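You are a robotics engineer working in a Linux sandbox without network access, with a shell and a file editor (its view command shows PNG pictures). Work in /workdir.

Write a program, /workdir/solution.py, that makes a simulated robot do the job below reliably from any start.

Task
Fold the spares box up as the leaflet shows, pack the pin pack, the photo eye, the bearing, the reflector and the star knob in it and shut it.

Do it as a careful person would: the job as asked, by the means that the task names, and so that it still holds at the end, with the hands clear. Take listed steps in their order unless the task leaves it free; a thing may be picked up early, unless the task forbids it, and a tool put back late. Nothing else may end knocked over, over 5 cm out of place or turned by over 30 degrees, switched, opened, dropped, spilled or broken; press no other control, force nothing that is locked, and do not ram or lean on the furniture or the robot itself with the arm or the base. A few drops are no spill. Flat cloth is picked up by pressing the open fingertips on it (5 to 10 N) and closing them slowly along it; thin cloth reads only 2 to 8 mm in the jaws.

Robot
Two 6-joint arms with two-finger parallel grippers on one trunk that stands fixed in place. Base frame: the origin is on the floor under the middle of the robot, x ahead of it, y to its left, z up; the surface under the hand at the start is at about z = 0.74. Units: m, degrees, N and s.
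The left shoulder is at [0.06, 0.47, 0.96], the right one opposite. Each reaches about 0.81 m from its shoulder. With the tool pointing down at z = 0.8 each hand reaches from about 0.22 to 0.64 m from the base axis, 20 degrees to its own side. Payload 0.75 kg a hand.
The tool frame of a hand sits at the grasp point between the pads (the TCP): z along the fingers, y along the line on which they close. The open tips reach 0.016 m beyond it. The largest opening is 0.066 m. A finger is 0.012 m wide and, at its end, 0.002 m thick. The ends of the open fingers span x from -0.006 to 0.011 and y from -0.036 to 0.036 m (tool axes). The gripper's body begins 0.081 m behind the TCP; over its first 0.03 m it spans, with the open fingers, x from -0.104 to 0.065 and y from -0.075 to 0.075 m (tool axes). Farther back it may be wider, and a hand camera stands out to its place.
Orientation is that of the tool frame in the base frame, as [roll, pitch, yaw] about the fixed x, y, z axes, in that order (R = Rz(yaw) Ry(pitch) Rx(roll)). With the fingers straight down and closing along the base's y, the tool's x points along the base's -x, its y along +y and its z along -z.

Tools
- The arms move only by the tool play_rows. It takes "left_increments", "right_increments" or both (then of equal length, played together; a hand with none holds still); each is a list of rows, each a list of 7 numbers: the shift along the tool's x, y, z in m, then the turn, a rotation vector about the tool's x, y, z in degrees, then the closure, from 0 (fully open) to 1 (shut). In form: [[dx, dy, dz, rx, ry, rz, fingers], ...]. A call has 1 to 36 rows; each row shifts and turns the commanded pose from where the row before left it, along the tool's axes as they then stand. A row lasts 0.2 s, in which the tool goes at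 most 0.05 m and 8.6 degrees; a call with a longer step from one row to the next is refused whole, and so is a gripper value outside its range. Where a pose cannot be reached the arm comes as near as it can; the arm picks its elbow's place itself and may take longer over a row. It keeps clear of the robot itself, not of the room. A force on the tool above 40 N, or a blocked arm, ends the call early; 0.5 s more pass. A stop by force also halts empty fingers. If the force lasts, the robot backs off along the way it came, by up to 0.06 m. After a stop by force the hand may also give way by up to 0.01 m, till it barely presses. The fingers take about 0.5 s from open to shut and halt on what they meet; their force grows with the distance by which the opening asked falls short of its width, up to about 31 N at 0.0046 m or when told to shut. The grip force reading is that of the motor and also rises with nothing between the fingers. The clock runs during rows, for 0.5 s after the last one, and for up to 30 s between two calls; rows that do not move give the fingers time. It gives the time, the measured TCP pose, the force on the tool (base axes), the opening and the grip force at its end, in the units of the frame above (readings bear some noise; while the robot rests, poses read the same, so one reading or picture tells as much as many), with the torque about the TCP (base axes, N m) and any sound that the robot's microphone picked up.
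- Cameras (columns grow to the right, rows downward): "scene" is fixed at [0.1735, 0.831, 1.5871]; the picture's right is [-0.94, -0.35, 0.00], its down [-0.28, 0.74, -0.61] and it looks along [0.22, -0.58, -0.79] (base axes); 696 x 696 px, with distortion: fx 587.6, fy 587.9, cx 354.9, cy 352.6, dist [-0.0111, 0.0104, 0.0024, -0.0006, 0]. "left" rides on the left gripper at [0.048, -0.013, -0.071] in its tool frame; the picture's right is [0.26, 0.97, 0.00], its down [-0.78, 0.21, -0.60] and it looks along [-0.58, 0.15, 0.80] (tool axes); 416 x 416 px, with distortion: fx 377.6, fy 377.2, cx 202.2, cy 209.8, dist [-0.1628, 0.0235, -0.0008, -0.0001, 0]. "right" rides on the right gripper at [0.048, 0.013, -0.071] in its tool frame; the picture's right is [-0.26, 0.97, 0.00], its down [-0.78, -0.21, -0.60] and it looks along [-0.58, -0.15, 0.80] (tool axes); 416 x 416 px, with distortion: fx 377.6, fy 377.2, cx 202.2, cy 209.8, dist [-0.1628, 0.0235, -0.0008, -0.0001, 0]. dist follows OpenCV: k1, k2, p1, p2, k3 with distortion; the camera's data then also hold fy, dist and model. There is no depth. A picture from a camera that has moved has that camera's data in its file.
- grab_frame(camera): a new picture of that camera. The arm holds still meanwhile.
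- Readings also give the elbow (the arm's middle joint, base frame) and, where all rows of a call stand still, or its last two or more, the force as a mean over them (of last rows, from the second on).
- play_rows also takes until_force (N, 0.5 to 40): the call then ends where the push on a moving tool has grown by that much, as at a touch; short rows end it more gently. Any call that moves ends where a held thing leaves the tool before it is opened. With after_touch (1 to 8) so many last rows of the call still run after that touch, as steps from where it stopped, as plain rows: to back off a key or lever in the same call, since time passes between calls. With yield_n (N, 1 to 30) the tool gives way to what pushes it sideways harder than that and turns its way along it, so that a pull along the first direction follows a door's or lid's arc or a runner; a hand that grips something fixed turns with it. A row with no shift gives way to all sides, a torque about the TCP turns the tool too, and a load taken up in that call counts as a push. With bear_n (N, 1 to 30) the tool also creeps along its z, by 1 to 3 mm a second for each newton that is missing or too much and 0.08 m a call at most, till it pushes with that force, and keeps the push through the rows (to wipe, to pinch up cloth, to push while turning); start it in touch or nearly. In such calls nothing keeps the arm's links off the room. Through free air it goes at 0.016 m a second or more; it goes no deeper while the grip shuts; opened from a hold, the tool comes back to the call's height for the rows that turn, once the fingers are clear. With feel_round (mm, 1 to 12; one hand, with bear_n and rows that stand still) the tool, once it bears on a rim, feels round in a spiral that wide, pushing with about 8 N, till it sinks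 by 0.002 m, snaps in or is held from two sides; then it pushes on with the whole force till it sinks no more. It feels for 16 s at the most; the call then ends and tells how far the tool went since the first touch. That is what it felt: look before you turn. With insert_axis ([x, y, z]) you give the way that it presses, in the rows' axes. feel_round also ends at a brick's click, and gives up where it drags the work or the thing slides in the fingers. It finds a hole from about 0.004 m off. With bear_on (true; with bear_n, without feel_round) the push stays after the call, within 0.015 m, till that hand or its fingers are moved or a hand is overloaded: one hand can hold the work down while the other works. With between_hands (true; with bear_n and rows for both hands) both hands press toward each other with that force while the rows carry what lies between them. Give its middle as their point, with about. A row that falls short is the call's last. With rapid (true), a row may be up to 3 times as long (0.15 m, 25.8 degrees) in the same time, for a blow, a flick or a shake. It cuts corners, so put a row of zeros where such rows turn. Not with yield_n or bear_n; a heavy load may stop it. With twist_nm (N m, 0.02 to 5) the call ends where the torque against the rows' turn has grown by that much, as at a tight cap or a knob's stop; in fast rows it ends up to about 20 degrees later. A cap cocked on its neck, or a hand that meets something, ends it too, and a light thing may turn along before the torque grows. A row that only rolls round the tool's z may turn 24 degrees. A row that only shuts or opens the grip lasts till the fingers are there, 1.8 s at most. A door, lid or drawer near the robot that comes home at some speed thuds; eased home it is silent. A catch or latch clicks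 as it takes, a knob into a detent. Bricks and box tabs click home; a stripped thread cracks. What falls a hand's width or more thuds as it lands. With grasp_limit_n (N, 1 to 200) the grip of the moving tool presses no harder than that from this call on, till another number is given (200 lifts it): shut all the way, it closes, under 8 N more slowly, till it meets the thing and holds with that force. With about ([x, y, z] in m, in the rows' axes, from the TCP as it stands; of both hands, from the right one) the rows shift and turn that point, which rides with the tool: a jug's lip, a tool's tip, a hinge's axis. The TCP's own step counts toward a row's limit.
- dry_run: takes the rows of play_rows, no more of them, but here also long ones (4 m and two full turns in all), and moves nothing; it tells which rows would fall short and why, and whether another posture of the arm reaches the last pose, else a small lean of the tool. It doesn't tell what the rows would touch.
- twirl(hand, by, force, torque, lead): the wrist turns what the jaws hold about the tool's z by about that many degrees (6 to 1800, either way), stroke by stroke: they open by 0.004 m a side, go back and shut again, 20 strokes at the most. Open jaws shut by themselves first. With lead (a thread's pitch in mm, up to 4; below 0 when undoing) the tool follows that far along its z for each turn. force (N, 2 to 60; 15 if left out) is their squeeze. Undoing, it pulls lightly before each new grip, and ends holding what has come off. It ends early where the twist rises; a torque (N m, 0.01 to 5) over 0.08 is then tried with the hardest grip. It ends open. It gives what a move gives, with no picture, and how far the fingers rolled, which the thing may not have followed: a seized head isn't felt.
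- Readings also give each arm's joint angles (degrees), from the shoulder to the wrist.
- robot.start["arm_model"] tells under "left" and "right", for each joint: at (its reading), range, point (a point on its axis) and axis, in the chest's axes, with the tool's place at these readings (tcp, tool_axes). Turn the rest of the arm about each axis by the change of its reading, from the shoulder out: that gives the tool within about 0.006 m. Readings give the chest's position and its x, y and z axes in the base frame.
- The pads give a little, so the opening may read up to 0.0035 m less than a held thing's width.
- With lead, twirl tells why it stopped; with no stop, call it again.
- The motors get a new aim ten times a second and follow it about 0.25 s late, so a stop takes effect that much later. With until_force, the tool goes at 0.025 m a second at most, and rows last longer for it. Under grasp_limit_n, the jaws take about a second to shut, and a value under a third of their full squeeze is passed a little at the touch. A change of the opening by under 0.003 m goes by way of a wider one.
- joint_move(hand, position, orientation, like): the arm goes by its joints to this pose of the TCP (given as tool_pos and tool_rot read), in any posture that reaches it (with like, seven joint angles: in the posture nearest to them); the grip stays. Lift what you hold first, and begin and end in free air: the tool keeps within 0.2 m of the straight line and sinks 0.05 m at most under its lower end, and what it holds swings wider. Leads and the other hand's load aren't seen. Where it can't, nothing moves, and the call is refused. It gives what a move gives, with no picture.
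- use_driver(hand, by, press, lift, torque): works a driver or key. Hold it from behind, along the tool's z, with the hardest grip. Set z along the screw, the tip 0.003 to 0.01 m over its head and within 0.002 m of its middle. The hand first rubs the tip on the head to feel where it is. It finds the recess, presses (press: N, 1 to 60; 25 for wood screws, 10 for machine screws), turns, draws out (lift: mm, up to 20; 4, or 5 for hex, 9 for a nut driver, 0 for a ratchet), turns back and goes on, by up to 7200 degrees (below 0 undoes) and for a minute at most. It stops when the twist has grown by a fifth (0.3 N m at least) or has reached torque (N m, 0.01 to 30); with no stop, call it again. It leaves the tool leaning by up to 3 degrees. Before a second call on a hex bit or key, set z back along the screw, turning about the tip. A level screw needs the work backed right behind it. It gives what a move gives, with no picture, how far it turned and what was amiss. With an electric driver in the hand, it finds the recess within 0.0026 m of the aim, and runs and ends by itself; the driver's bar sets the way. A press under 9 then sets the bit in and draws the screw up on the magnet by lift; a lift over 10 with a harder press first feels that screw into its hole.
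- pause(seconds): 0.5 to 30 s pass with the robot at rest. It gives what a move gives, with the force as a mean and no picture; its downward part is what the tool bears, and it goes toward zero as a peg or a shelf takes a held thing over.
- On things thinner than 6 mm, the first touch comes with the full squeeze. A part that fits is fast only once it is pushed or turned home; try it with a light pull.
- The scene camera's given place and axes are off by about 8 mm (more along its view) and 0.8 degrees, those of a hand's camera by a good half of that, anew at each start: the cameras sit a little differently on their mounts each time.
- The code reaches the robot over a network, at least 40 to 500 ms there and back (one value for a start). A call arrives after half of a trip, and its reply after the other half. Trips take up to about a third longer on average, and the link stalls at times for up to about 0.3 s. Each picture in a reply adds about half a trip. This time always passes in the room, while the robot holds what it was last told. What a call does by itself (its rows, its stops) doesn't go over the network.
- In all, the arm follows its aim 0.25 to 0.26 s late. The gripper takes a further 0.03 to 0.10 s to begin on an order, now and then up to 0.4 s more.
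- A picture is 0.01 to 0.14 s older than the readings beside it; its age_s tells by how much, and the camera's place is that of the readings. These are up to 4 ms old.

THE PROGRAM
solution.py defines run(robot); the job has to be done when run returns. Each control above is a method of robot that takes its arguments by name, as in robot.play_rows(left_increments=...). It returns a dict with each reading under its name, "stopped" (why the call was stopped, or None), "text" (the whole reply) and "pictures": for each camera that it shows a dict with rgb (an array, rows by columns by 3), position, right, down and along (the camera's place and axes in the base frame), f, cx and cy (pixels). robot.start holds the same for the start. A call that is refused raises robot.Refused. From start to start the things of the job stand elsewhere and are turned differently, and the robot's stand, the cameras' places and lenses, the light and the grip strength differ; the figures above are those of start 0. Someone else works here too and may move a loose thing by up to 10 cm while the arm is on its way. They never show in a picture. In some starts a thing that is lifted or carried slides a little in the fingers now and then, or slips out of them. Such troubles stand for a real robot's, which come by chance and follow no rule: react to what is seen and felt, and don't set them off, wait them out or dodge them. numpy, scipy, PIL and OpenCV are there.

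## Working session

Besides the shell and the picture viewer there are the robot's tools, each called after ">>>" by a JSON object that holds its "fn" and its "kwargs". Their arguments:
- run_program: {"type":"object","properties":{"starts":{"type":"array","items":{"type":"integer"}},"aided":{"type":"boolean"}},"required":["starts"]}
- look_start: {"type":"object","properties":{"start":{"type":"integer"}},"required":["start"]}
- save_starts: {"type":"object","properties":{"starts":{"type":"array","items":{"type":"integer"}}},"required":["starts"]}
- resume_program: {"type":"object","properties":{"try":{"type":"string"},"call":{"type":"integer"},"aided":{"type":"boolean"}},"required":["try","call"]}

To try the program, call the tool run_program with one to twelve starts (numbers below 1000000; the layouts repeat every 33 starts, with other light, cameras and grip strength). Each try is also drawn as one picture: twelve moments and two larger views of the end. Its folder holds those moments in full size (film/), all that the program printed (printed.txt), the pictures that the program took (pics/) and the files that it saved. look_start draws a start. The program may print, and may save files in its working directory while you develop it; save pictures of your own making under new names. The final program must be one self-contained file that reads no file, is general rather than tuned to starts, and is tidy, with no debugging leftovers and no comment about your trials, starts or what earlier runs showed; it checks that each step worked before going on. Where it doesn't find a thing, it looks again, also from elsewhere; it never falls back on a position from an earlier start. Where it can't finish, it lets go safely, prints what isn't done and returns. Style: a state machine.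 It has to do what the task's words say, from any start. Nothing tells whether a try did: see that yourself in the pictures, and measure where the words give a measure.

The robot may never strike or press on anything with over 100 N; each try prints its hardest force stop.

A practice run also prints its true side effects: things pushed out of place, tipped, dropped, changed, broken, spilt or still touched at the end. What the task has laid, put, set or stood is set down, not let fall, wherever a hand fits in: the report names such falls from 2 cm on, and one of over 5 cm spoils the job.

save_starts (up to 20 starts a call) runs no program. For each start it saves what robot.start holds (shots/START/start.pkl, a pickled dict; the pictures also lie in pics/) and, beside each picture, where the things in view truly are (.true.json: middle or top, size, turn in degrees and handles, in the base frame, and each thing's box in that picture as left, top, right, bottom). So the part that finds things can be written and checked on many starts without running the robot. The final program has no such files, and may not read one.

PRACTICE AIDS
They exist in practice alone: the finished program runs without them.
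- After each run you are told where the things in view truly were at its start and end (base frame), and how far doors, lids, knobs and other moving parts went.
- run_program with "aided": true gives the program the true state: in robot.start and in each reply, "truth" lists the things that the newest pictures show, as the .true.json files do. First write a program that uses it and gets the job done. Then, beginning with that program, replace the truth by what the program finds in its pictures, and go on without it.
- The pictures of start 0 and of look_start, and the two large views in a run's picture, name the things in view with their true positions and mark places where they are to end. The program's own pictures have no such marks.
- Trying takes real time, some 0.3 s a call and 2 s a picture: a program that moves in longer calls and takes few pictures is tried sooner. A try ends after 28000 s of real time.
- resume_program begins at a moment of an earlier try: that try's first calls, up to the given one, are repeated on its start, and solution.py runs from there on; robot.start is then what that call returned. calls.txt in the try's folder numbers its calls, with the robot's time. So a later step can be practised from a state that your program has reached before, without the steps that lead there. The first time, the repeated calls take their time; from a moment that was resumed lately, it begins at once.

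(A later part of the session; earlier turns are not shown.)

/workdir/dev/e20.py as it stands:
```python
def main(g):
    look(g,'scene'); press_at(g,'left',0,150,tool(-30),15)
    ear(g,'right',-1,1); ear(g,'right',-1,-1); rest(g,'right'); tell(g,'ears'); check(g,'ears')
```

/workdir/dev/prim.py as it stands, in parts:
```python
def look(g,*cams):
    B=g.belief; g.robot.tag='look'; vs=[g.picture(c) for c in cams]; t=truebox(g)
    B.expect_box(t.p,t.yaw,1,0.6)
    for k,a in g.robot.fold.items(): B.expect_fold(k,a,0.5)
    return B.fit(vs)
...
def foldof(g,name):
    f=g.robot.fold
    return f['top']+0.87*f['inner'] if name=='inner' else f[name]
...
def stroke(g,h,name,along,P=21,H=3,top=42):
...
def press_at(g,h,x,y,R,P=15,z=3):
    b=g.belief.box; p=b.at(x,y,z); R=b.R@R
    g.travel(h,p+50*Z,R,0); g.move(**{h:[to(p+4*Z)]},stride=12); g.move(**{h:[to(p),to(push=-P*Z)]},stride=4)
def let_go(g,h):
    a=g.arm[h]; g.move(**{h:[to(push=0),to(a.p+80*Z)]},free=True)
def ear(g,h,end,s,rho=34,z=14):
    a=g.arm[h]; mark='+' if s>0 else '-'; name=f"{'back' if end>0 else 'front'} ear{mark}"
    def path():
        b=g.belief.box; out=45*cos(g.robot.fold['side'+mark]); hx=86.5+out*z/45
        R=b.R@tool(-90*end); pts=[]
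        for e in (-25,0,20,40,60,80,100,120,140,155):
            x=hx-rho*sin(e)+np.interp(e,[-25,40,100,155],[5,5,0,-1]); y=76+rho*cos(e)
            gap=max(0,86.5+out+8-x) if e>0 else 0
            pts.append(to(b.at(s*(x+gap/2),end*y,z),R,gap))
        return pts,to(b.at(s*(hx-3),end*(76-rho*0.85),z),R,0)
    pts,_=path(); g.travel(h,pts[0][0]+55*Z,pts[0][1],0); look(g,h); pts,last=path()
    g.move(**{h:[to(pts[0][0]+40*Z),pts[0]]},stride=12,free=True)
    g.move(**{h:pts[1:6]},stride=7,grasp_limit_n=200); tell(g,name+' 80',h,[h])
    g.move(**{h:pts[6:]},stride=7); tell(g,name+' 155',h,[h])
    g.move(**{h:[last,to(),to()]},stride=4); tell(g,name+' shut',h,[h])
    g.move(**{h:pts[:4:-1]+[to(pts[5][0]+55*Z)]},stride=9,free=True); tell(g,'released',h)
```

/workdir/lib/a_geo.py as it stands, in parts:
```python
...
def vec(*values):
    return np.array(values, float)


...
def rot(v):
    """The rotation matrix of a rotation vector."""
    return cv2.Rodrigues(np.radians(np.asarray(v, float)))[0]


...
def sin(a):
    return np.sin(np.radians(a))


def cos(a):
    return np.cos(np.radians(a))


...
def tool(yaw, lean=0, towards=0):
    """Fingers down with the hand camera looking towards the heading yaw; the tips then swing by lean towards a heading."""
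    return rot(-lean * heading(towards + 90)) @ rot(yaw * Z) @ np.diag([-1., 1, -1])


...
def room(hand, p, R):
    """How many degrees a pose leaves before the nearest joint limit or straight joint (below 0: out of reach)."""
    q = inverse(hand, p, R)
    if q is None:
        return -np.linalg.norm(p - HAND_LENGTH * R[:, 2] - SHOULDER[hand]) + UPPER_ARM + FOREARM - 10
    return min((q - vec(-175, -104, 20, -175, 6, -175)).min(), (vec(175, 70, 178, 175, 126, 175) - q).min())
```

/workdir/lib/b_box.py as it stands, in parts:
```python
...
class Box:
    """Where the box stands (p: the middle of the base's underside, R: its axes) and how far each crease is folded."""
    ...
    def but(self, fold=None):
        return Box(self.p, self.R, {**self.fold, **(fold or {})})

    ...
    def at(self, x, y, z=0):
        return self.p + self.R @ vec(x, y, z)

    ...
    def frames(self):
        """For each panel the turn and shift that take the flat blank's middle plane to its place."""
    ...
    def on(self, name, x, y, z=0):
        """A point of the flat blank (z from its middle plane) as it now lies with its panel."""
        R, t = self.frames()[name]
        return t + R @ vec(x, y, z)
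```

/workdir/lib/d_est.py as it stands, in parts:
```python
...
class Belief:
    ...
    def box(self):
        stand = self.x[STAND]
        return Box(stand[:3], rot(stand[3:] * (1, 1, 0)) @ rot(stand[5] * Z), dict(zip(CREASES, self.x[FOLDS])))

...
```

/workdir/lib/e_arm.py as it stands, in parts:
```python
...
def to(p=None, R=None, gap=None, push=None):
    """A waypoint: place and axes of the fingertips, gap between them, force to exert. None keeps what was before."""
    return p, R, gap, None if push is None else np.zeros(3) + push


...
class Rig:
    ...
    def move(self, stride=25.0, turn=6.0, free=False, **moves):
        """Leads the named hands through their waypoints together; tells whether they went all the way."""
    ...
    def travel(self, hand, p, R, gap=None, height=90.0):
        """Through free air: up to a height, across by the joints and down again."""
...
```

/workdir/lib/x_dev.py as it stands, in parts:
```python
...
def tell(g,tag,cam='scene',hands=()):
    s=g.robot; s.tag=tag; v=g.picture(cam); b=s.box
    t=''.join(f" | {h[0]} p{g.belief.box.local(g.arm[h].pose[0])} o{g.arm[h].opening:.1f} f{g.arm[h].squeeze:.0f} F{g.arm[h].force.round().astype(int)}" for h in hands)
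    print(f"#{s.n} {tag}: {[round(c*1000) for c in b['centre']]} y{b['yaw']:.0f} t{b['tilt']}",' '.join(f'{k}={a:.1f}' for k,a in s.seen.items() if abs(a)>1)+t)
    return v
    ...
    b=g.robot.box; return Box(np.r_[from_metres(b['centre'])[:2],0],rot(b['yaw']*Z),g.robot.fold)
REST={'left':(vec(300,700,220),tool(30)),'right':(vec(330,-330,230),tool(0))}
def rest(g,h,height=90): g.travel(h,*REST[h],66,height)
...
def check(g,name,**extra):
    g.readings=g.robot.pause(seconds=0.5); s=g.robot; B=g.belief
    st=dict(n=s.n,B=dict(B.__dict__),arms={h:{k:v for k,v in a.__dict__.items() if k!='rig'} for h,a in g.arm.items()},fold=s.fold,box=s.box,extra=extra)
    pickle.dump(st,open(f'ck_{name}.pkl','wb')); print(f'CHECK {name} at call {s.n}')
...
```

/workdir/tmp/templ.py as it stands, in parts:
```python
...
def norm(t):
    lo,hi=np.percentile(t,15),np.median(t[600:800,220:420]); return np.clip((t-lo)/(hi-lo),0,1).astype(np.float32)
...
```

```bash
cd /workdir; python - <<'E'
s=open('dev/prim.py').read()
a=s.index('def ear(')
s=s[:a]+'''def ear(g,h,end,s,rho=36,z=20,last=158):
    a=g.arm[h]; mark='+' if s>0 else '-'; name=f"{'back' if end>0 else 'front'} ear{mark}"
    def pose(e,side,pitch,up=0):
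        R,t=g.belief.box.but({'side'+mark:side,name:e}).frames()[name]
        tz=-s*X; tx=end*s*Y
        return t+R@vec(s*(86.5+z+up),end*(76+rho),0),R@np.c_[tx,np.cross(tz,tx),tz]@rot(pitch*Y)
    es=np.linspace(g.robot.fold[name],last,22); side=85
    pitch=max(range(-20,21,5),key=lambda k:min(12,min(room(h,*pose(e,side,k,u)) for e in es for u in (0,)))-abs(k)/10)
    now=lambda up: pose(g.robot.fold[name],g.robot.fold['side'+mark],pitch,up)
    g.travel(h,*now(45),30); look(g,h)
    g.move(**{h:[to(*now(30)),to(*now(0))]},stride=10,free=True); g.move(**{h:[to(gap=0),to(),to()]},grasp_limit_n=200)
    path=[to(*pose(e,side,pitch)) for e in es]
    g.move(**{h:path[:11]},turn=8); tell(g,name+f' half pitch {pitch}',h,[h])
    g.move(**{h:path[11:]},turn=8); tell(g,name+' full',h,[h])
    g.move(**{h:[to(*pose(e,side,pitch)) for e in np.linspace(last,92,10)]+[to(gap=24),to(),to(),to(*pose(92,side,pitch,45))]},turn=8,stride=12,free=True); tell(g,'released',h)
'''
open('dev/prim.py','w').write(s)
E
./mk e20.py 041_start31/ck_carried; python tmp/fake.py 31 | tail -12
```

```text
== start 31
#489 front ear+ half pitch 10: [367, 12, 741] y0 t0  | r p[ 60.  -88.1  30.8] o0.0 f0 F[0 0 0]
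#491 front ear+ full: [367, 12, 741] y0 t0  | r p[ 83.  -42.6  40.4] o0.0 f0 F[0 0 0]
#493 released: [367, 12, 741] y0 t0 
#499 front ear- half pitch 0: [367, 12, 741] y0 t0  | r p[-58.5 -83.9  24.2] o0.0 f0 F[0 0 0]
#501 front ear- full: [367, 12, 741] y0 t0  | r p[-80.7 -41.8  21.8] o0.0 f0 F[0 0 0]
#503 released: [367, 12, 741] y0 t0 
#505 ears: [367, 12, 741] y0 t0 
CHECK ears at call 506
rows 197
```

>>> {"fn": "resume_program", "kwargs": {"try": "041_start31", "call": 479, "aided": true}}

```text
start 31: the program ran to its end; ended at 626 s after 27 calls; force stops 0; side effects: spares lid is still touched; picture: runs/044_start31/film.png
truly, at the start (base frame, m): spares box middle [0.409, 0.27, 0.741], turned -12.0 degrees; pin pack middle [0.464, -0.107, 0.751], turned 67.0 degrees; spares box inside top [0.41, 0.272, 0.743], turned -12.0 degrees; photo eye middle [0.319, -0.023, 0.75], turned 149.0 degrees; bearing middle [0.56, -0.153, 0.748], turned -94.0 degrees; reflector middle [0.452, 0.03, 0.748], turned 21.0 degrees; star knob middle [0.312, 0.052, 0.752], turned 5.0 degrees; spares box left side middle [0.303, 0.294, 0.741], turned to 0.0 degrees (shut 90.0, open 0.0); spares box left front ear middle [0.281, 0.192, 0.741], turned to -0.0 degrees (shut 90.0, open 0.0); spares box front wall middle [0.387, 0.171, 0.741], turned to -0.0 degrees (shut 90.0, open 0.0); spares box wall top middle [0.382, 0.145, 0.741], turned to -0.0 degrees (shut 90.0, open 0.0); spares box inner wall middle [0.376, 0.12, 0.741], turned to 0.0 degrees (shut 90.0, open 0.0); spares box left back ear middle [0.325, 0.392, 0.741], turned to 0.0 degrees (shut 90.0, open 0.0); spares box back wall middle [0.431, 0.369, 0.741], turned to -0.0 degrees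 (shut 90.0, open 0.0); spares box right side middle [0.516, 0.246, 0.741], turned to 0.0 degrees (shut 90.0, open 0.0); spares box right front ear middle [0.493, 0.145, 0.741], turned to -0.0 degrees (shut 90.0, open 0.0)
truly, at the end (base frame, m): spares box middle [0.367, 0.011, 0.742], turned 0.0 degrees; pin pack middle [0.449, -0.289, 0.751], turned 90.0 degrees; photo eye middle [0.281, -0.281, 0.75], turned 89.0 degrees; bearing middle [0.56, -0.153, 0.748], turned -94.0 degrees; reflector middle [0.542, -0.292, 0.748], turned 91.0 degrees; star knob middle [0.359, -0.295, 0.752], turned -149.0 degrees; spares box lid middle [0.366, 0.21, 0.741], turned to 0.1 degrees (shut 90.0, open 0.0); spares box back wall middle [0.367, 0.113, 0.741], turned to -0.1 degrees (shut 90.0, open 0.0); spares box left lid wing middle [0.287, 0.212, 0.758], turned to 98.9 degrees (shut 90.0, open 0.0); spares box right lid wing middle [0.445, 0.213, 0.758], turned to 100.3 degrees (shut 90.0, open 0.0); spares box left back ear middle [0.276, 0.112, 0.763], turned to -1.0 degrees (shut 90.0, open 0.0); spares box right back ear middle [0.459, 0.113, 0.763], turned to -6.6 degrees (shut 90.0, open 0.0); spares box lid flap middle [0.366, 0.28, 0.759], turned to 99.9 degrees (shut 90.0, open 0.0); spares box left side middle [0.277, 0.011, 0.764], turned to 79.1 degrees (shut 90.0, open 0.0); spares box right side middle [0.457, 0.012, 0.764], turned to 83.3 degrees (shut 90.0, open 0.0); spares box left front ear middle [0.305, -0.071, 0.769], turned to 78.0 degrees (shut 90.0, open 0.0)
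truly, parts that move: spares box left side turns from 90 (shut) to 0 (open) degrees: 0 at the start, 0 to 85.4 on the way, 79.1 at the end; spares box left front ear turns from 90 (shut) to 0 (open) degrees: -0 at the start, -1.2 to 148.8 on the way, 78 at the end; spares box front wall turns from 90 (shut) to 0 (open) degrees: -0 at the start, -0 to 0.5 on the way, 0.5 at the end; spares box wall top turns from 90 (shut) to 0 (open) degrees: -0 at the start, -0.1 to -0 on the way, -0.1 at the end; spares box inner wall turns from 90 (shut) to 0 (open) degrees: 0 at the start, -0.1 to 0 on the way, -0.1 at the end; spares box left back ear turns from 90 (shut) to 0 (open) degrees: 0 at the start, -1 to 0 on the way, -1 at the end; spares box back wall turns from 90 (shut) to 0 (open) degrees: -0 at the start, -0.8 to 0.1 on the way, -0.1 at the end; spares box right side turns from 90 (shut) to 0 (open) degrees: 0 at the start, 0 to 84.8 on the way, 83.3 at the end
#489 front ear+ half pitch 10: [367, 11, 742] y0 t0 front ear+=71.0 wing-=99.0 side+=84.6 back ear+=-6.6 flap=99.9 side-=78.2 | r p[ 54.9 -86.8  23.8] o2.0 f28 F[2 1 0]
#491 front ear+ full: [367, 11, 741] y0 t0 front ear+=149.4 side+=79.8 wing-=99.0 back ear+=-6.6 flap=99.9 side-=78.2 | r p[ 72.4 -44.3  22.4] o3.2 f28 F[12 11 -2]
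#493 released: [367, 11, 742] y0 t0 front ear+=78.0 wing-=99.0 side+=83.3 back ear+=-6.6 flap=99.9 side-=78.2
#499 front ear- half pitch 0: [367, 11, 742] y0 t0 front ear-=74.9 wing-=98.9 side-=85.4 back ear+=-6.6 flap=99.9 front ear+=78.0 | r p[-55.3 -84.4  25.6] o2.0 f29 F[ -6 -10   7]
#501 front ear- full: [367, 11, 741] y0 t0 front ear-=148.8 side-=84.3 wing-=98.9 wing+=100.3 back ear+=-6.6 flap=99.9 front ear+=78.0 side+=83.3 | r p[-71.1 -46.1  24. ] o3.2 f28 F[ -7 -14  10]
#503 released: [367, 11, 742] y0 t0 front ear-=78.0 wing-=98.9 side-=79.1 back ear+=-6.6 flap=99.9
#505 ears: [367, 11, 742] y0 t0 wing-=98.9 wing+=100.3 back ear+=-6.6 flap=99.9 side-=79.1 side+=83.3
CHECK ears at call 506
```

```bash
cd /workdir; cat >> dev/prim.py <<'E'
HB=[((-12,12),(-30,30),(-97,-40)),((-8,10),(-20,20),(-40,0)),((-25,25),(-75,75),(-135,-97)),((-104,-25),(-27,27),(-150,-100)),((25,65),(-32,32),(-110,-73)),((-35,35),(-35,35),(-230,-135))]
HP=np.concatenate([np.stack(np.meshgrid(*[np.linspace(a,b,int((b-a)/15)+2) for a,b in box]),-1).reshape(-1,3) for box in HB])
def apart(a,b):
    q=(a[0]+HP@a[1].T-b[0])@b[1]
    return min(np.linalg.norm(np.maximum(0,np.maximum(np.array(box)[:,0]-q,q-np.array(box)[:,1])),axis=1).min() for box in HB)
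def lowest(a): return (a[0]+HP[HP[:,2]<-60]@a[1].T)[:,2].min()
def front_path(b,x=0):
    def W(y,z,lean,gap): 
        return to(b.at(x,y-gap/2*cos(lean),z-gap/2*sin(lean)),b.R@tool(0,lean,90),gap)
    rise=[W(-79-r*cos(a),1.5+r*sin(a),l,0) for r,a,l in ((104,1,36),(90,1,36),(85,7,36),(80,14,38),(77,25,40),(77,37,40),(77,50,37),(77,63,32),(77,76,26),(77,88,20))]
    over=[]; flat=Box(np.zeros(3),np.eye(3))
    for T in range(20,181,16):
        p=flat.but({'front':90,'top':T/2,'inner':T/2}).on('inner',0,-131-26,-1.5); lean=np.interp(T,[110,170],[20,0])
        over.append(W(p[1],p[2],lean,max(0,(p[1]+np.interp(T,[100,150],[85,81]))/cos(lean))))
    return rise,over
def front(g):
    h='right'; a=g.arm[h]; rise,over=front_path(g.belief.box)
    g.travel(h,rise[0][0]+40*Z,rise[0][1],0); look(g,h); rise,over=front_path(g.belief.box)
    print('apart',min(apart(w[:2],(g.arm['left'].p,g.arm['left'].R)) for w in rise+over),'lowest',min(lowest(w[:2]) for w in rise+over))
    g.move(right=[to(rise[0][0]+10*Z),rise[0]],stride=8,free=True)
    for tag,ws in (('enter',rise[1:2]),('14',rise[2:4]),('37',rise[4:6]),('88',rise[6:]),('T52',over[:3]),('T100',over[3:6]),('T148',over[6:9]),('T180',over[9:])):
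        g.move(right=ws,stride=5,turn=4,grasp_limit_n=200); tell(g,tag,h,[h])
    g.move(right=[to(gap=0),to(),to()]); tell(g,'squeezed',h,[h])
    g.move(right=[to(push=-10*Z),to(),to()]); tell(g,'pressed',h,[h])
    g.move(right=[to(push=0),to(gap=40),to(),to(),to(a.p+60*Z)],free=True); tell(g,'released',h)
E
cat > dev/e21.py <<'E'
def main(g):
    let_go(g,'left'); rest(g,'left')
    for k in range(3):
        if foldof(g,'inner')<7: stroke(g,'right','inner',0)
    rest(g,'right'); look(g,'scene'); press_at(g,'left',-30,25,tool(0,25,-90),18); check(g,'lifted'); front(g); rest(g,'right'); let_go(g,'left'); rest(g,'left'); tell(g,'front'); check(g,'front')
E
sed -i "s/REST={'left':(vec(300,700,220),tool(30))/REST={'left':(vec(60,760,220),tool(80))/" lib/x_dev.py
./mk e21.py 044_start31/ck_ears; python tmp/fake.py 31 | tail -18
```

```text
inner -0 r2.3 o51.8 f0 F0 |-0/26 -7.3 f0 F0 -> -0 [367, 11]
inner -0 r2.3 o51.8 f0 F0 |-0/26 -7.3 f0 F0 -> -0 [367, 11]
CHECK lifted at call 588
apart 1.7463799373770523 lowest 37.46147111178994
#593 enter: [367, 11, 742] y0 t0  | r p[   2.4 -162.5    6.3] o0.0 f0 F[0 0 0]
#595 14: [367, 11, 742] y0 t0  | r p[   4.7 -147.4   33.6] o0.0 f0 F[0 0 0]
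#597 37: [367, 11, 742] y0 t0  | r p[   3.4 -131.9   60.8] o0.0 f0 F[0 0 0]
#599 88: [367, 11, 742] y0 t0  | r p[ -1.2 -74.8  83. ] o0.0 f0 F[0 0 0]
#601 T52: [367, 11, 742] y0 t0  | r p[ -1.  -62.5  69.8] o30.5 f0 F[0 0 0]
#603 T100: [367, 11, 742] y0 t0  | r p[ -2.3 -59.5  44.7] o39.6 f0 F[0 0 0]
#605 T148: [367, 11, 742] y0 t0  | r p[ -1.6 -61.8  30.3] o24.1 f0 F[0 0 0]
#607 T180: [367, 11, 742] y0 t0  | r p[ -1.7 -68.3  25.1] o10.5 f0 F[0 0 0]
#609 squeezed: [367, 11, 742] y0 t0  | r p[ -1.7 -68.3  25.1] o0.0 f0 F[0 0 0]
#611 pressed: [367, 11, 742] y0 t0  | r p[ -6.9 -78.6  11.8] o0.0 f0 F[0 0 0]
#613 released: [367, 11, 742] y0 t0 
#618 front: [367, 11, 742] y0 t0 
CHECK front at call 619
rows 463
```

```bash
cd /workdir && ls && ls lib dev tmp runs | head -150 && wc -l lib/*.py dev/prim.py && cat mk
```

```text
__pycache__
dev
lib
mk
pics
runs
shots
solution.py
start0
tmp
dev:
base.py
e1.py
e10.py
e11.py
e12.py
e13.py
e14.py
e15.py
e16.py
e17.py
e18.py
e19.py
e2.py
e20.py
e21.py
e3.py
e4.py
e5.py
e6.py
e7.py
e8.py
e9.py
kin.py
prim.py

lib:
a_geo.py
b_box.py
c_see.py
d_est.py
e_arm.py
f_fold.py
x_dev.py

runs:
002_start1
004_start12
005_start12
006_start23
007_start19
007_start23
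007_start24
008_start23
009_start23
010_start23
011_start23
012_start23
013_start23
014_start23
015_start23
016_start24
017_start24
018_start24
019_start23
019_start28
020_start24
021_start24
022_start24
023_start24
024_start24
025_start24
026_start24
027_start24
028_start24
029_start24
030_start24
031_start24
032_start24
033_start22
033_start31
033_start5
034_start31
034_start5
035_start31
035_start5
036_start31
036_start5
037_start31
037_start5
038_start31
038_start5
039_start31
039_start5
040_start31
040_start5
041_start31
042_start31
043_start31
044_start31

tmp:
a.png
fake.py
geo.py
h1.pkl
h1.py
h2.py
h3.py
h4.py
h5.py
h6.py
id.py
id2.py
id3.py
id4.py
lay.py
ld.py
mont.py
rect.py
sheet0.png
sheet18.png
sheet27.png
sheet9.png
survey.py
t2.py
templ.npy
templ.py
  117 lib/a_geo.py
   84 lib/b_box.py
  157 lib/c_see.py
  163 lib/d_est.py
  169 lib/e_arm.py
   55 lib/f_fold.py
   74 lib/x_dev.py
  131 dev/prim.py
  950 total
#!/bin/bash
cd /workdir; cat lib/[a-w]_*.py lib/x_dev.py dev/prim.py dev/$1 > solution.py
if [ -n "$2" ]; then echo "RESUME='$(base64 -w0 runs/$2.pkl)'" >> solution.py; else echo "RESUME=None" >> solution.py; fi
python -c "import ast;ast.parse(open('solution.py').read())"
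```

```bash
cd /workdir && cat lib/a_geo.py lib/b_box.py lib/c_see.py
```

```text
import copy

import cv2
import numpy as np
from scipy.spatial.transform import Rotation

# Lengths are in millimetres and angles in degrees; heights count from the table top.
TABLE_HEIGHT = 740.0
X, Y, Z = np.eye(3)


# ---------------------------------------------------------------- geometry

def vec(*values):
    return np.array(values, float)


def unit(v):
    return np.asarray(v, float) / np.linalg.norm(v)


def rot(v):
    """The rotation matrix of a rotation vector."""
    return cv2.Rodrigues(np.radians(np.asarray(v, float)))[0]


def rotvec(R):
    return Rotation.from_matrix(R).as_rotvec(degrees=True)


def heading(a):
    return vec(np.cos(np.radians(a)), np.sin(np.radians(a)), 0)


def bearing(v):
    return np.degrees(np.arctan2(v[1], v[0]))


def wrap(a, period=360):
    return (a + period / 2) % period - period / 2


def sin(a):
    return np.sin(np.radians(a))


def cos(a):
    return np.cos(np.radians(a))


def from_metres(p):
    return np.array(p, float) * 1000 - TABLE_HEIGHT * Z


def to_metres(p):
    return [float(v) for v in (p + TABLE_HEIGHT * Z) / 1000]


def tool(yaw, lean=0, towards=0):
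    """Fingers down with the hand camera looking towards the heading yaw; the tips then swing by lean towards a heading."""
    return rot(-lean * heading(towards + 90)) @ rot(yaw * Z) @ np.diag([-1., 1, -1])


# ---------------------------------------------------------------- arm kinematics (poses are those of the fingertips)

HANDS = ('left', 'right')
MIRROR = {'left': -1, 'right': 1}
SHOULDER = {'left': vec(60, 470, 220), 'right': vec(60, -470, 220)}
UPPER_ARM, FOREARM, HAND_LENGTH, BEND = 305.9, 300.0, 215.7, 11.31
TIP_BEYOND_TCP = 16.0


def chain(hand, q):
    """Points on the six joint axes, the axes, and the pose of the fingertips."""
    m = MIRROR[hand]
    waist = rot(m * q[0] * Z)
    fore = waist @ rot((q[1] + q[2]) * Y)
    rolled = fore @ rot(m * q[3] * Z)
    R = rolled @ rot(q[4] * Y) @ rot(m * q[5] * Z)
    elbow = SHOULDER[hand] + UPPER_ARM * (waist @ rot((q[1] + BEND) * Y))[:, 2]
    wrist = elbow + FOREARM * fore[:, 2]
    points = np.array([SHOULDER[hand], SHOULDER[hand], elbow, wrist, wrist, wrist])
    axes = np.array([m * Z, waist[:, 1], waist[:, 1], m * fore[:, 2], rolled[:, 1], m * R[:, 2]])
    return points, axes, wrist + HAND_LENGTH * R[:, 2], R


def forward(hand, q):
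    return chain(hand, q)[2:]


def jacobian(hand, q):
    """Shift of the tips (mm) and turn of the hand (degrees) for one degree of each joint."""
    points, axes, p, _ = chain(hand, q)
    return np.radians(np.cross(axes, p - points)).T, axes.T


def inverse(hand, p, R):
    """The six joint angles of a pose, or None beyond the arm's length."""
    m = MIRROR[hand]
    w = p - HAND_LENGTH * R[:, 2] - SHOULDER[hand]
    d = np.linalg.norm(w)
    if d > UPPER_ARM + FOREARM - 0.1:
        return None
    slope = np.degrees(np.arccos(w[2] / d))
    a = slope - np.degrees(np.arccos((UPPER_ARM ** 2 + d * d - FOREARM ** 2) / (2 * UPPER_ARM * d)))
    b = slope + np.degrees(np.arccos((FOREARM ** 2 + d * d - UPPER_ARM ** 2) / (2 * FOREARM * d)))
    M = (rot(bearing(w) * Z) @ rot(b * Y)).T @ R
    return vec(m * bearing(w), a - BEND, b - a + BEND, m * bearing(M[:, 2]),
               np.degrees(np.arccos(np.clip(M[2, 2], -1, 1))), m * bearing([-M[2, 0], M[2, 1]]))


def room(hand, p, R):
    """How many degrees a pose leaves before the nearest joint limit or straight joint (below 0: out of reach)."""
    q = inverse(hand, p, R)
    if q is None:
        return -np.linalg.norm(p - HAND_LENGTH * R[:, 2] - SHOULDER[hand]) + UPPER_ARM + FOREARM - 10
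    return min((q - vec(-175, -104, 20, -175, 6, -175)).min(), (vec(175, 70, 178, 175, 126, 175) - q).min())


# ---------------------------------------------------------------- the box

CARD = 3.0


def both_ways(half):
    """An outline from its half on the +x side."""
    return half + [(-x, y) for x, y in reversed(half)]


def box_panels():
    """Each panel of the flat blank: its parent, a point of its crease, the way out from the crease, its outline.

    The base is centred on the origin and +y points to the lid. Names end in + or - by their side of the x axis.
    """
    panels = {
        'base': (None, (0, 0), (0, 0), both_ways([(86.5, -79), (86.5, 79)])),
        'front': ('base', (0, -79), (0, -1), both_ways([(87.2, -126.3), (87.2, -84), (86, -79)])),
        'top': ('front', (0, -124), (0, -1), both_ways([(83.3, -131), (83.3, -124)])),
        'inner': ('top', (0, -131), (0, -1), both_ways([(80.2, -175), (83.5, -131)])),
        'back': ('base', (0, 79), (0, 1), both_ways([(85.7, 79), (85.7, 124)])),
        'lid': ('back', (0, 124), (0, 1), both_ways([(82.5, 124), (82.5, 272.5)])),
        'flap': ('lid', (0, 272.5), (0, 1), both_ways([(77, 272.5), (65.5, 310)])),
    }
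    paired = {
        'side': ('base', (86.5, 0), (1, 0), [(86.5, -76), (131.5, -76), (131.5, 76), (86.5, 76)]),
        'front ear': ('side', (109, -76), (0, -1), [(88.5, -136), (119.5, -136), (129.5, -115), (129.5, -76), (88.5, -76)]),
        'back ear': ('side', (109, 76), (0, 1), [(88.5, 76), (129.5, 76), (129.5, 109), (119, 129), (88.5, 129)]),
        'wing': ('lid', (82.5, 200), (1, 0), [(82.5, 130), (94, 135), (103, 145), (119, 172), (119, 252), (82.5, 267)]),
    }
    for sign, mark in ((1, '+'), (-1, '-')):
        for name, (parent, at, out, outline) in paired.items():
            panels[name + mark] = (parent + mark if parent in paired else parent, (sign * at[0], at[1]),
                                   (sign * out[0], out[1]), [(sign * x, y) for x, y in outline][::sign])
    return panels


PANELS = box_panels()
NAMES = list(PANELS)
CREASES = NAMES[1:]


def carried_by(name):
    """The creases between the base and a panel."""
    return [] if name == 'base' else [name] + carried_by(PANELS[name][0])


class Box:
    """Where the box stands (p: the middle of the base's underside, R: its axes) and how far each crease is folded."""

    def __init__(self, p, R, fold=None):
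        self.p, self.R = np.array(p, float), np.array(R, float)
        self.fold = {**dict.fromkeys(CREASES, 0.0), **(fold or {})}

    def but(self, fold=None):
        return Box(self.p, self.R, {**self.fold, **(fold or {})})

    @property
    def yaw(self):
        return bearing(self.R[:, 0])

    def at(self, x, y, z=0):
        return self.p + self.R @ vec(x, y, z)

    def local(self, point):
        return (point - self.p) @ self.R

    def frames(self):
        """For each panel the turn and shift that take the flat blank's middle plane to its place."""
        frames = {'base': (self.R, self.at(0, 0, CARD / 2))}
        for name in CREASES:
            parent, at, out, _ = PANELS[name]
            R, t = frames[parent]
            turn = rot(self.fold[name] * vec(out[1], -out[0], 0))
            at = vec(*at, 0)
            frames[name] = R @ turn, t + R @ (at - turn @ at)
        return frames

    def on(self, name, x, y, z=0):
        """A point of the flat blank (z from its middle plane) as it now lies with its panel."""
        R, t = self.frames()[name]
        return t + R @ vec(x, y, z)


# ---------------------------------------------------------------- pictures

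def sample(image, uv):
    uv = np.asarray(uv, np.float32)
    flat = uv.reshape(len(uv), -1, 2)
    return cv2.remap(image, flat[..., 0], flat[..., 1], cv2.INTER_LINEAR, borderMode=cv2.BORDER_REPLICATE).reshape(
        uv.shape[:-1] + image.shape[2:])


def disc(radius):
    return cv2.getStructuringElement(cv2.MORPH_ELLIPSE, (2 * radius + 1,) * 2)


class View:
    """A picture freed of distortion, with its camera's place p and axes R (columns: right, down, along)."""

    def __init__(self, camera, picture):
        self.camera = camera
        self.focal = vec(picture['f'], picture.get('fy', picture['f']))
        self.centre = vec(picture['cx'], picture['cy'])
        K = np.array([[self.focal[0], 0, self.centre[0]], [0, self.focal[1], self.centre[1]], [0, 0, 1]])
        self.rgb = cv2.undistort(np.ascontiguousarray(picture['rgb']), K, np.array(picture.get('dist', [0] * 5), float))
        self.size = len(self.rgb)
        u, _, vt = np.linalg.svd(np.array([picture['right'], picture['down'], picture['along']]).T)
        self.p, self.R = from_metres(picture['position']), u @ vt
        self.soft = cv2.GaussianBlur(self.rgb.astype(np.float32), (0, 0), 0.7)
        red, blue = self.soft[..., 0], self.soft[..., 2]
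        self.tan = (red - blue) / (red + blue + 120)
        dark = ((self.soft.max(2) < 75) & (self.tan < 0.08)).astype(np.uint8)
        thick = 2 if camera == 'scene' else 5
        self.hidden = cv2.dilate(cv2.morphologyEx(dark, cv2.MORPH_OPEN, disc(thick)), disc(thick)).astype(np.float32)

    def project(self, points):
        local = (np.asarray(points) - self.p) @ self.R
        return local[..., :2] / np.maximum(local[..., 2:], 1) * self.focal + self.centre

    def rays(self, uv):
        plane = (np.asarray(uv, float) - self.centre) / self.focal
        return np.concatenate([plane, np.ones_like(plane[..., :1])], -1) @ self.R.T

    def at_height(self, uv, z):
        rays = self.rays(uv)
        return self.p + rays * ((z - self.p[2]) / rays[..., 2:])

    def inside(self, uv, margin=0):
        return np.all((uv > margin) & (uv < self.size - 1 - margin), -1)


# ---------------------------------------------------------------- fitting the box to pictures

TABS = [[(s * 32, -178.5), (s * 61.5, -178.5), (s * 64, -175), (s * 30, -175)][::s] for s in (1, -1)]
SLOTS = [[(s * 29, -75.3), (s * 29, -71.3), (s * 64.7, -71.3), (s * 64.7, -75.3)][::s] for s in (1, -1)]
SHEETS = [(name, PANELS[name][3]) for name in NAMES] + [('inner', tab) for tab in TABS]


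def sides_of(outline):
    """Starting corners, directions, lengths and outward normals of an anticlockwise outline."""
    corners = np.array(outline, float)
    along = np.roll(corners, -1, 0) - corners
    length = np.linalg.norm(along, axis=1)
    along /= length[:, None]
    return corners, along, length, along[:, ::-1] * (1, -1)


def within(outline, xy, margin=0.0):
    corners, _, _, out = sides_of(outline)
    return np.all(xy @ out.T - (corners * out).sum(1) < margin, -1)


def rim_points(spacing=3.0):
    """Points along all panel borders in the flat blank: panel, place, outward normal and whether it is a cut edge."""
    rows = []
    for name, outline in SHEETS + [('base', slot) for slot in SLOTS]:
        for corner, along, length, out in zip(*sides_of(outline)):
            count = int((length - 2) / spacing + 1)
            for t in (np.arange(count) + 0.5) / count * (length - 2) + 1:
                rows.append((NAMES.index(name), *(corner + t * along), *out))
    rows = np.array(rows)
    beyond = rows[:, 1:3] + 0.5 * rows[:, 3:5]
    joined = np.any([within(outline, beyond) for _, outline in SHEETS], 0)
    cut = ~joined | np.any([within(slot[::-1], beyond) for slot in SLOTS], 0)
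    return rows[:, 0].astype(int), np.c_[rows[:, 1:3], 0 * cut], np.c_[rows[:, 3:5], 0 * cut], cut


RIM_PANEL, RIM_POINT, RIM_OUT, RIM_CUT = rim_points()
CARRIES = np.array([[crease in carried_by(name) for crease in CREASES] for name in NAMES])


def card_depth(frames, view, uv):
    """How far along each pixel's ray the first card face lies, and that face's panel (-1 for none)."""
    rays = view.rays(uv)
    depth, panel = np.full(len(uv), np.inf), np.full(len(uv), -1)
    for name, outline in SHEETS:
        R, t = frames[name]
        eye, way = (view.p - t) @ R, rays @ R
        reach = (np.sign(eye[2]) * CARD / 2 - eye[2]) / (way[:, 2] + 1e-9)
        xy = eye[:2] + way[:, :2] * reach[:, None]
        hit = (reach > 0) & (reach < depth) & within(outline, xy, 0.01)
        if name == 'base':
            hit &= ~np.any([within(slot[::-1], xy) for slot in SLOTS], 0)
        depth[hit], panel[hit] = reach[hit], NAMES.index(name)
    return depth, panel


def visible_rim(box, view):
    """The rim points at which this view should show tan card ending: place, pixel, outward pixel normal, panel."""
    frames = box.frames()
    R = np.array([frames[name][0] for name in NAMES])[RIM_PANEL]
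    t = np.array([frames[name][1] for name in NAMES])[RIM_PANEL]
    middle, out, normal = t + np.einsum('nij,nj->ni', R, RIM_POINT), np.einsum('nij,nj->ni', R, RIM_OUT), R[:, :, 2]
    face = normal * np.sign(((view.p - middle) * normal).sum(1))[:, None]
    points = middle + face * CARD / 2
    uv = view.project(points)
    depth = (points - view.p) @ view.R[:, 2]
    along = view.project(points + np.cross(normal, out)) - uv
    across = along[:, ::-1] * (1, -1) / (np.linalg.norm(along, axis=1)[:, None] + 1e-9)
    spread = ((view.project(points + out) - uv) * across).sum(1)
    across *= np.sign(spread)[:, None]
    dark_width = ((view.project(points - face * CARD) - uv) * across).sum(1)
    keep = view.inside(uv, 3) & (depth > 30) & (np.abs(spread) > 0.08)
    points, uv, across, panel, depth = points[keep], uv[keep], across[keep], RIM_PANEL[keep], depth[keep]
    dark = (RIM_CUT & (dark_width > 1.5))[keep]
    seen = (card_depth(frames, view, uv - 0.5 * across)[1] == panel) & (card_depth(frames, view, uv - 2.5 * across)[1] >= 0)
    behind = card_depth(frames, view, uv + 1.5 * across)[0]
    clear = np.isinf(behind) & np.isinf(card_depth(frames, view, uv + 0.5 * across)[0])
    keep = seen & (clear | (dark & (behind > depth + 1.5)))
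    return points[keep], uv[keep], across[keep], panel[keep]


def find_borders(view, uv, across, reach):
    """For each expected border the offset at which the card really ends; also whether it was found or is hidden."""
    reach = np.broadcast_to(reach, len(uv))[:, None]
    steps = np.arange(-np.ceil(reach.max()) - 1.5, reach.max() + 1.6, 0.5)
    line = uv[:, None] + steps[:, None] * across[:, None]
    tan = sample(view.tan, line)
    drop = tan[:, :-4] - tan[:, 4:]
    steps, line = steps[2:-2], line[:, 2:-2]
    peak = (drop[:, 1:-1] >= drop[:, :-2]) & (drop[:, 1:-1] > drop[:, 2:]) & (drop[:, 1:-1] > 0.035)
    peak &= (sample(view.hidden, line[:, 1:-1]) < 0.5) & view.inside(line[:, 1:-1], 2) & (np.abs(steps[1:-1]) <= reach)
    score = peak * np.minimum(drop[:, 1:-1], 0.1) * np.exp(-(steps[1:-1] / reach) ** 2 * 2)
    best = score.argmax(1) + 1
    a, b, c = (drop[np.arange(len(uv)), best + k] for k in (-1, 0, 1))
    offset = steps[best] + 0.25 * (a - c) / np.minimum(a - 2 * b + c, -1e-6)
    return offset, score.max(1) > 0, sample(view.hidden, uv) > 0.5


def pixel_slopes(view, points, across):
    """Pixels along each normal for one millimetre of each point's shift."""
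    local = (points - view.p) @ view.R
    weighted = across * view.focal
    return np.c_[weighted, -(weighted * local[:, :2]).sum(1) / local[:, 2]] / local[:, 2:] @ view.R.T


def rigid_columns(slopes, points, pivot):
    return np.c_[slopes, np.radians(np.cross(points - pivot, slopes))]
```

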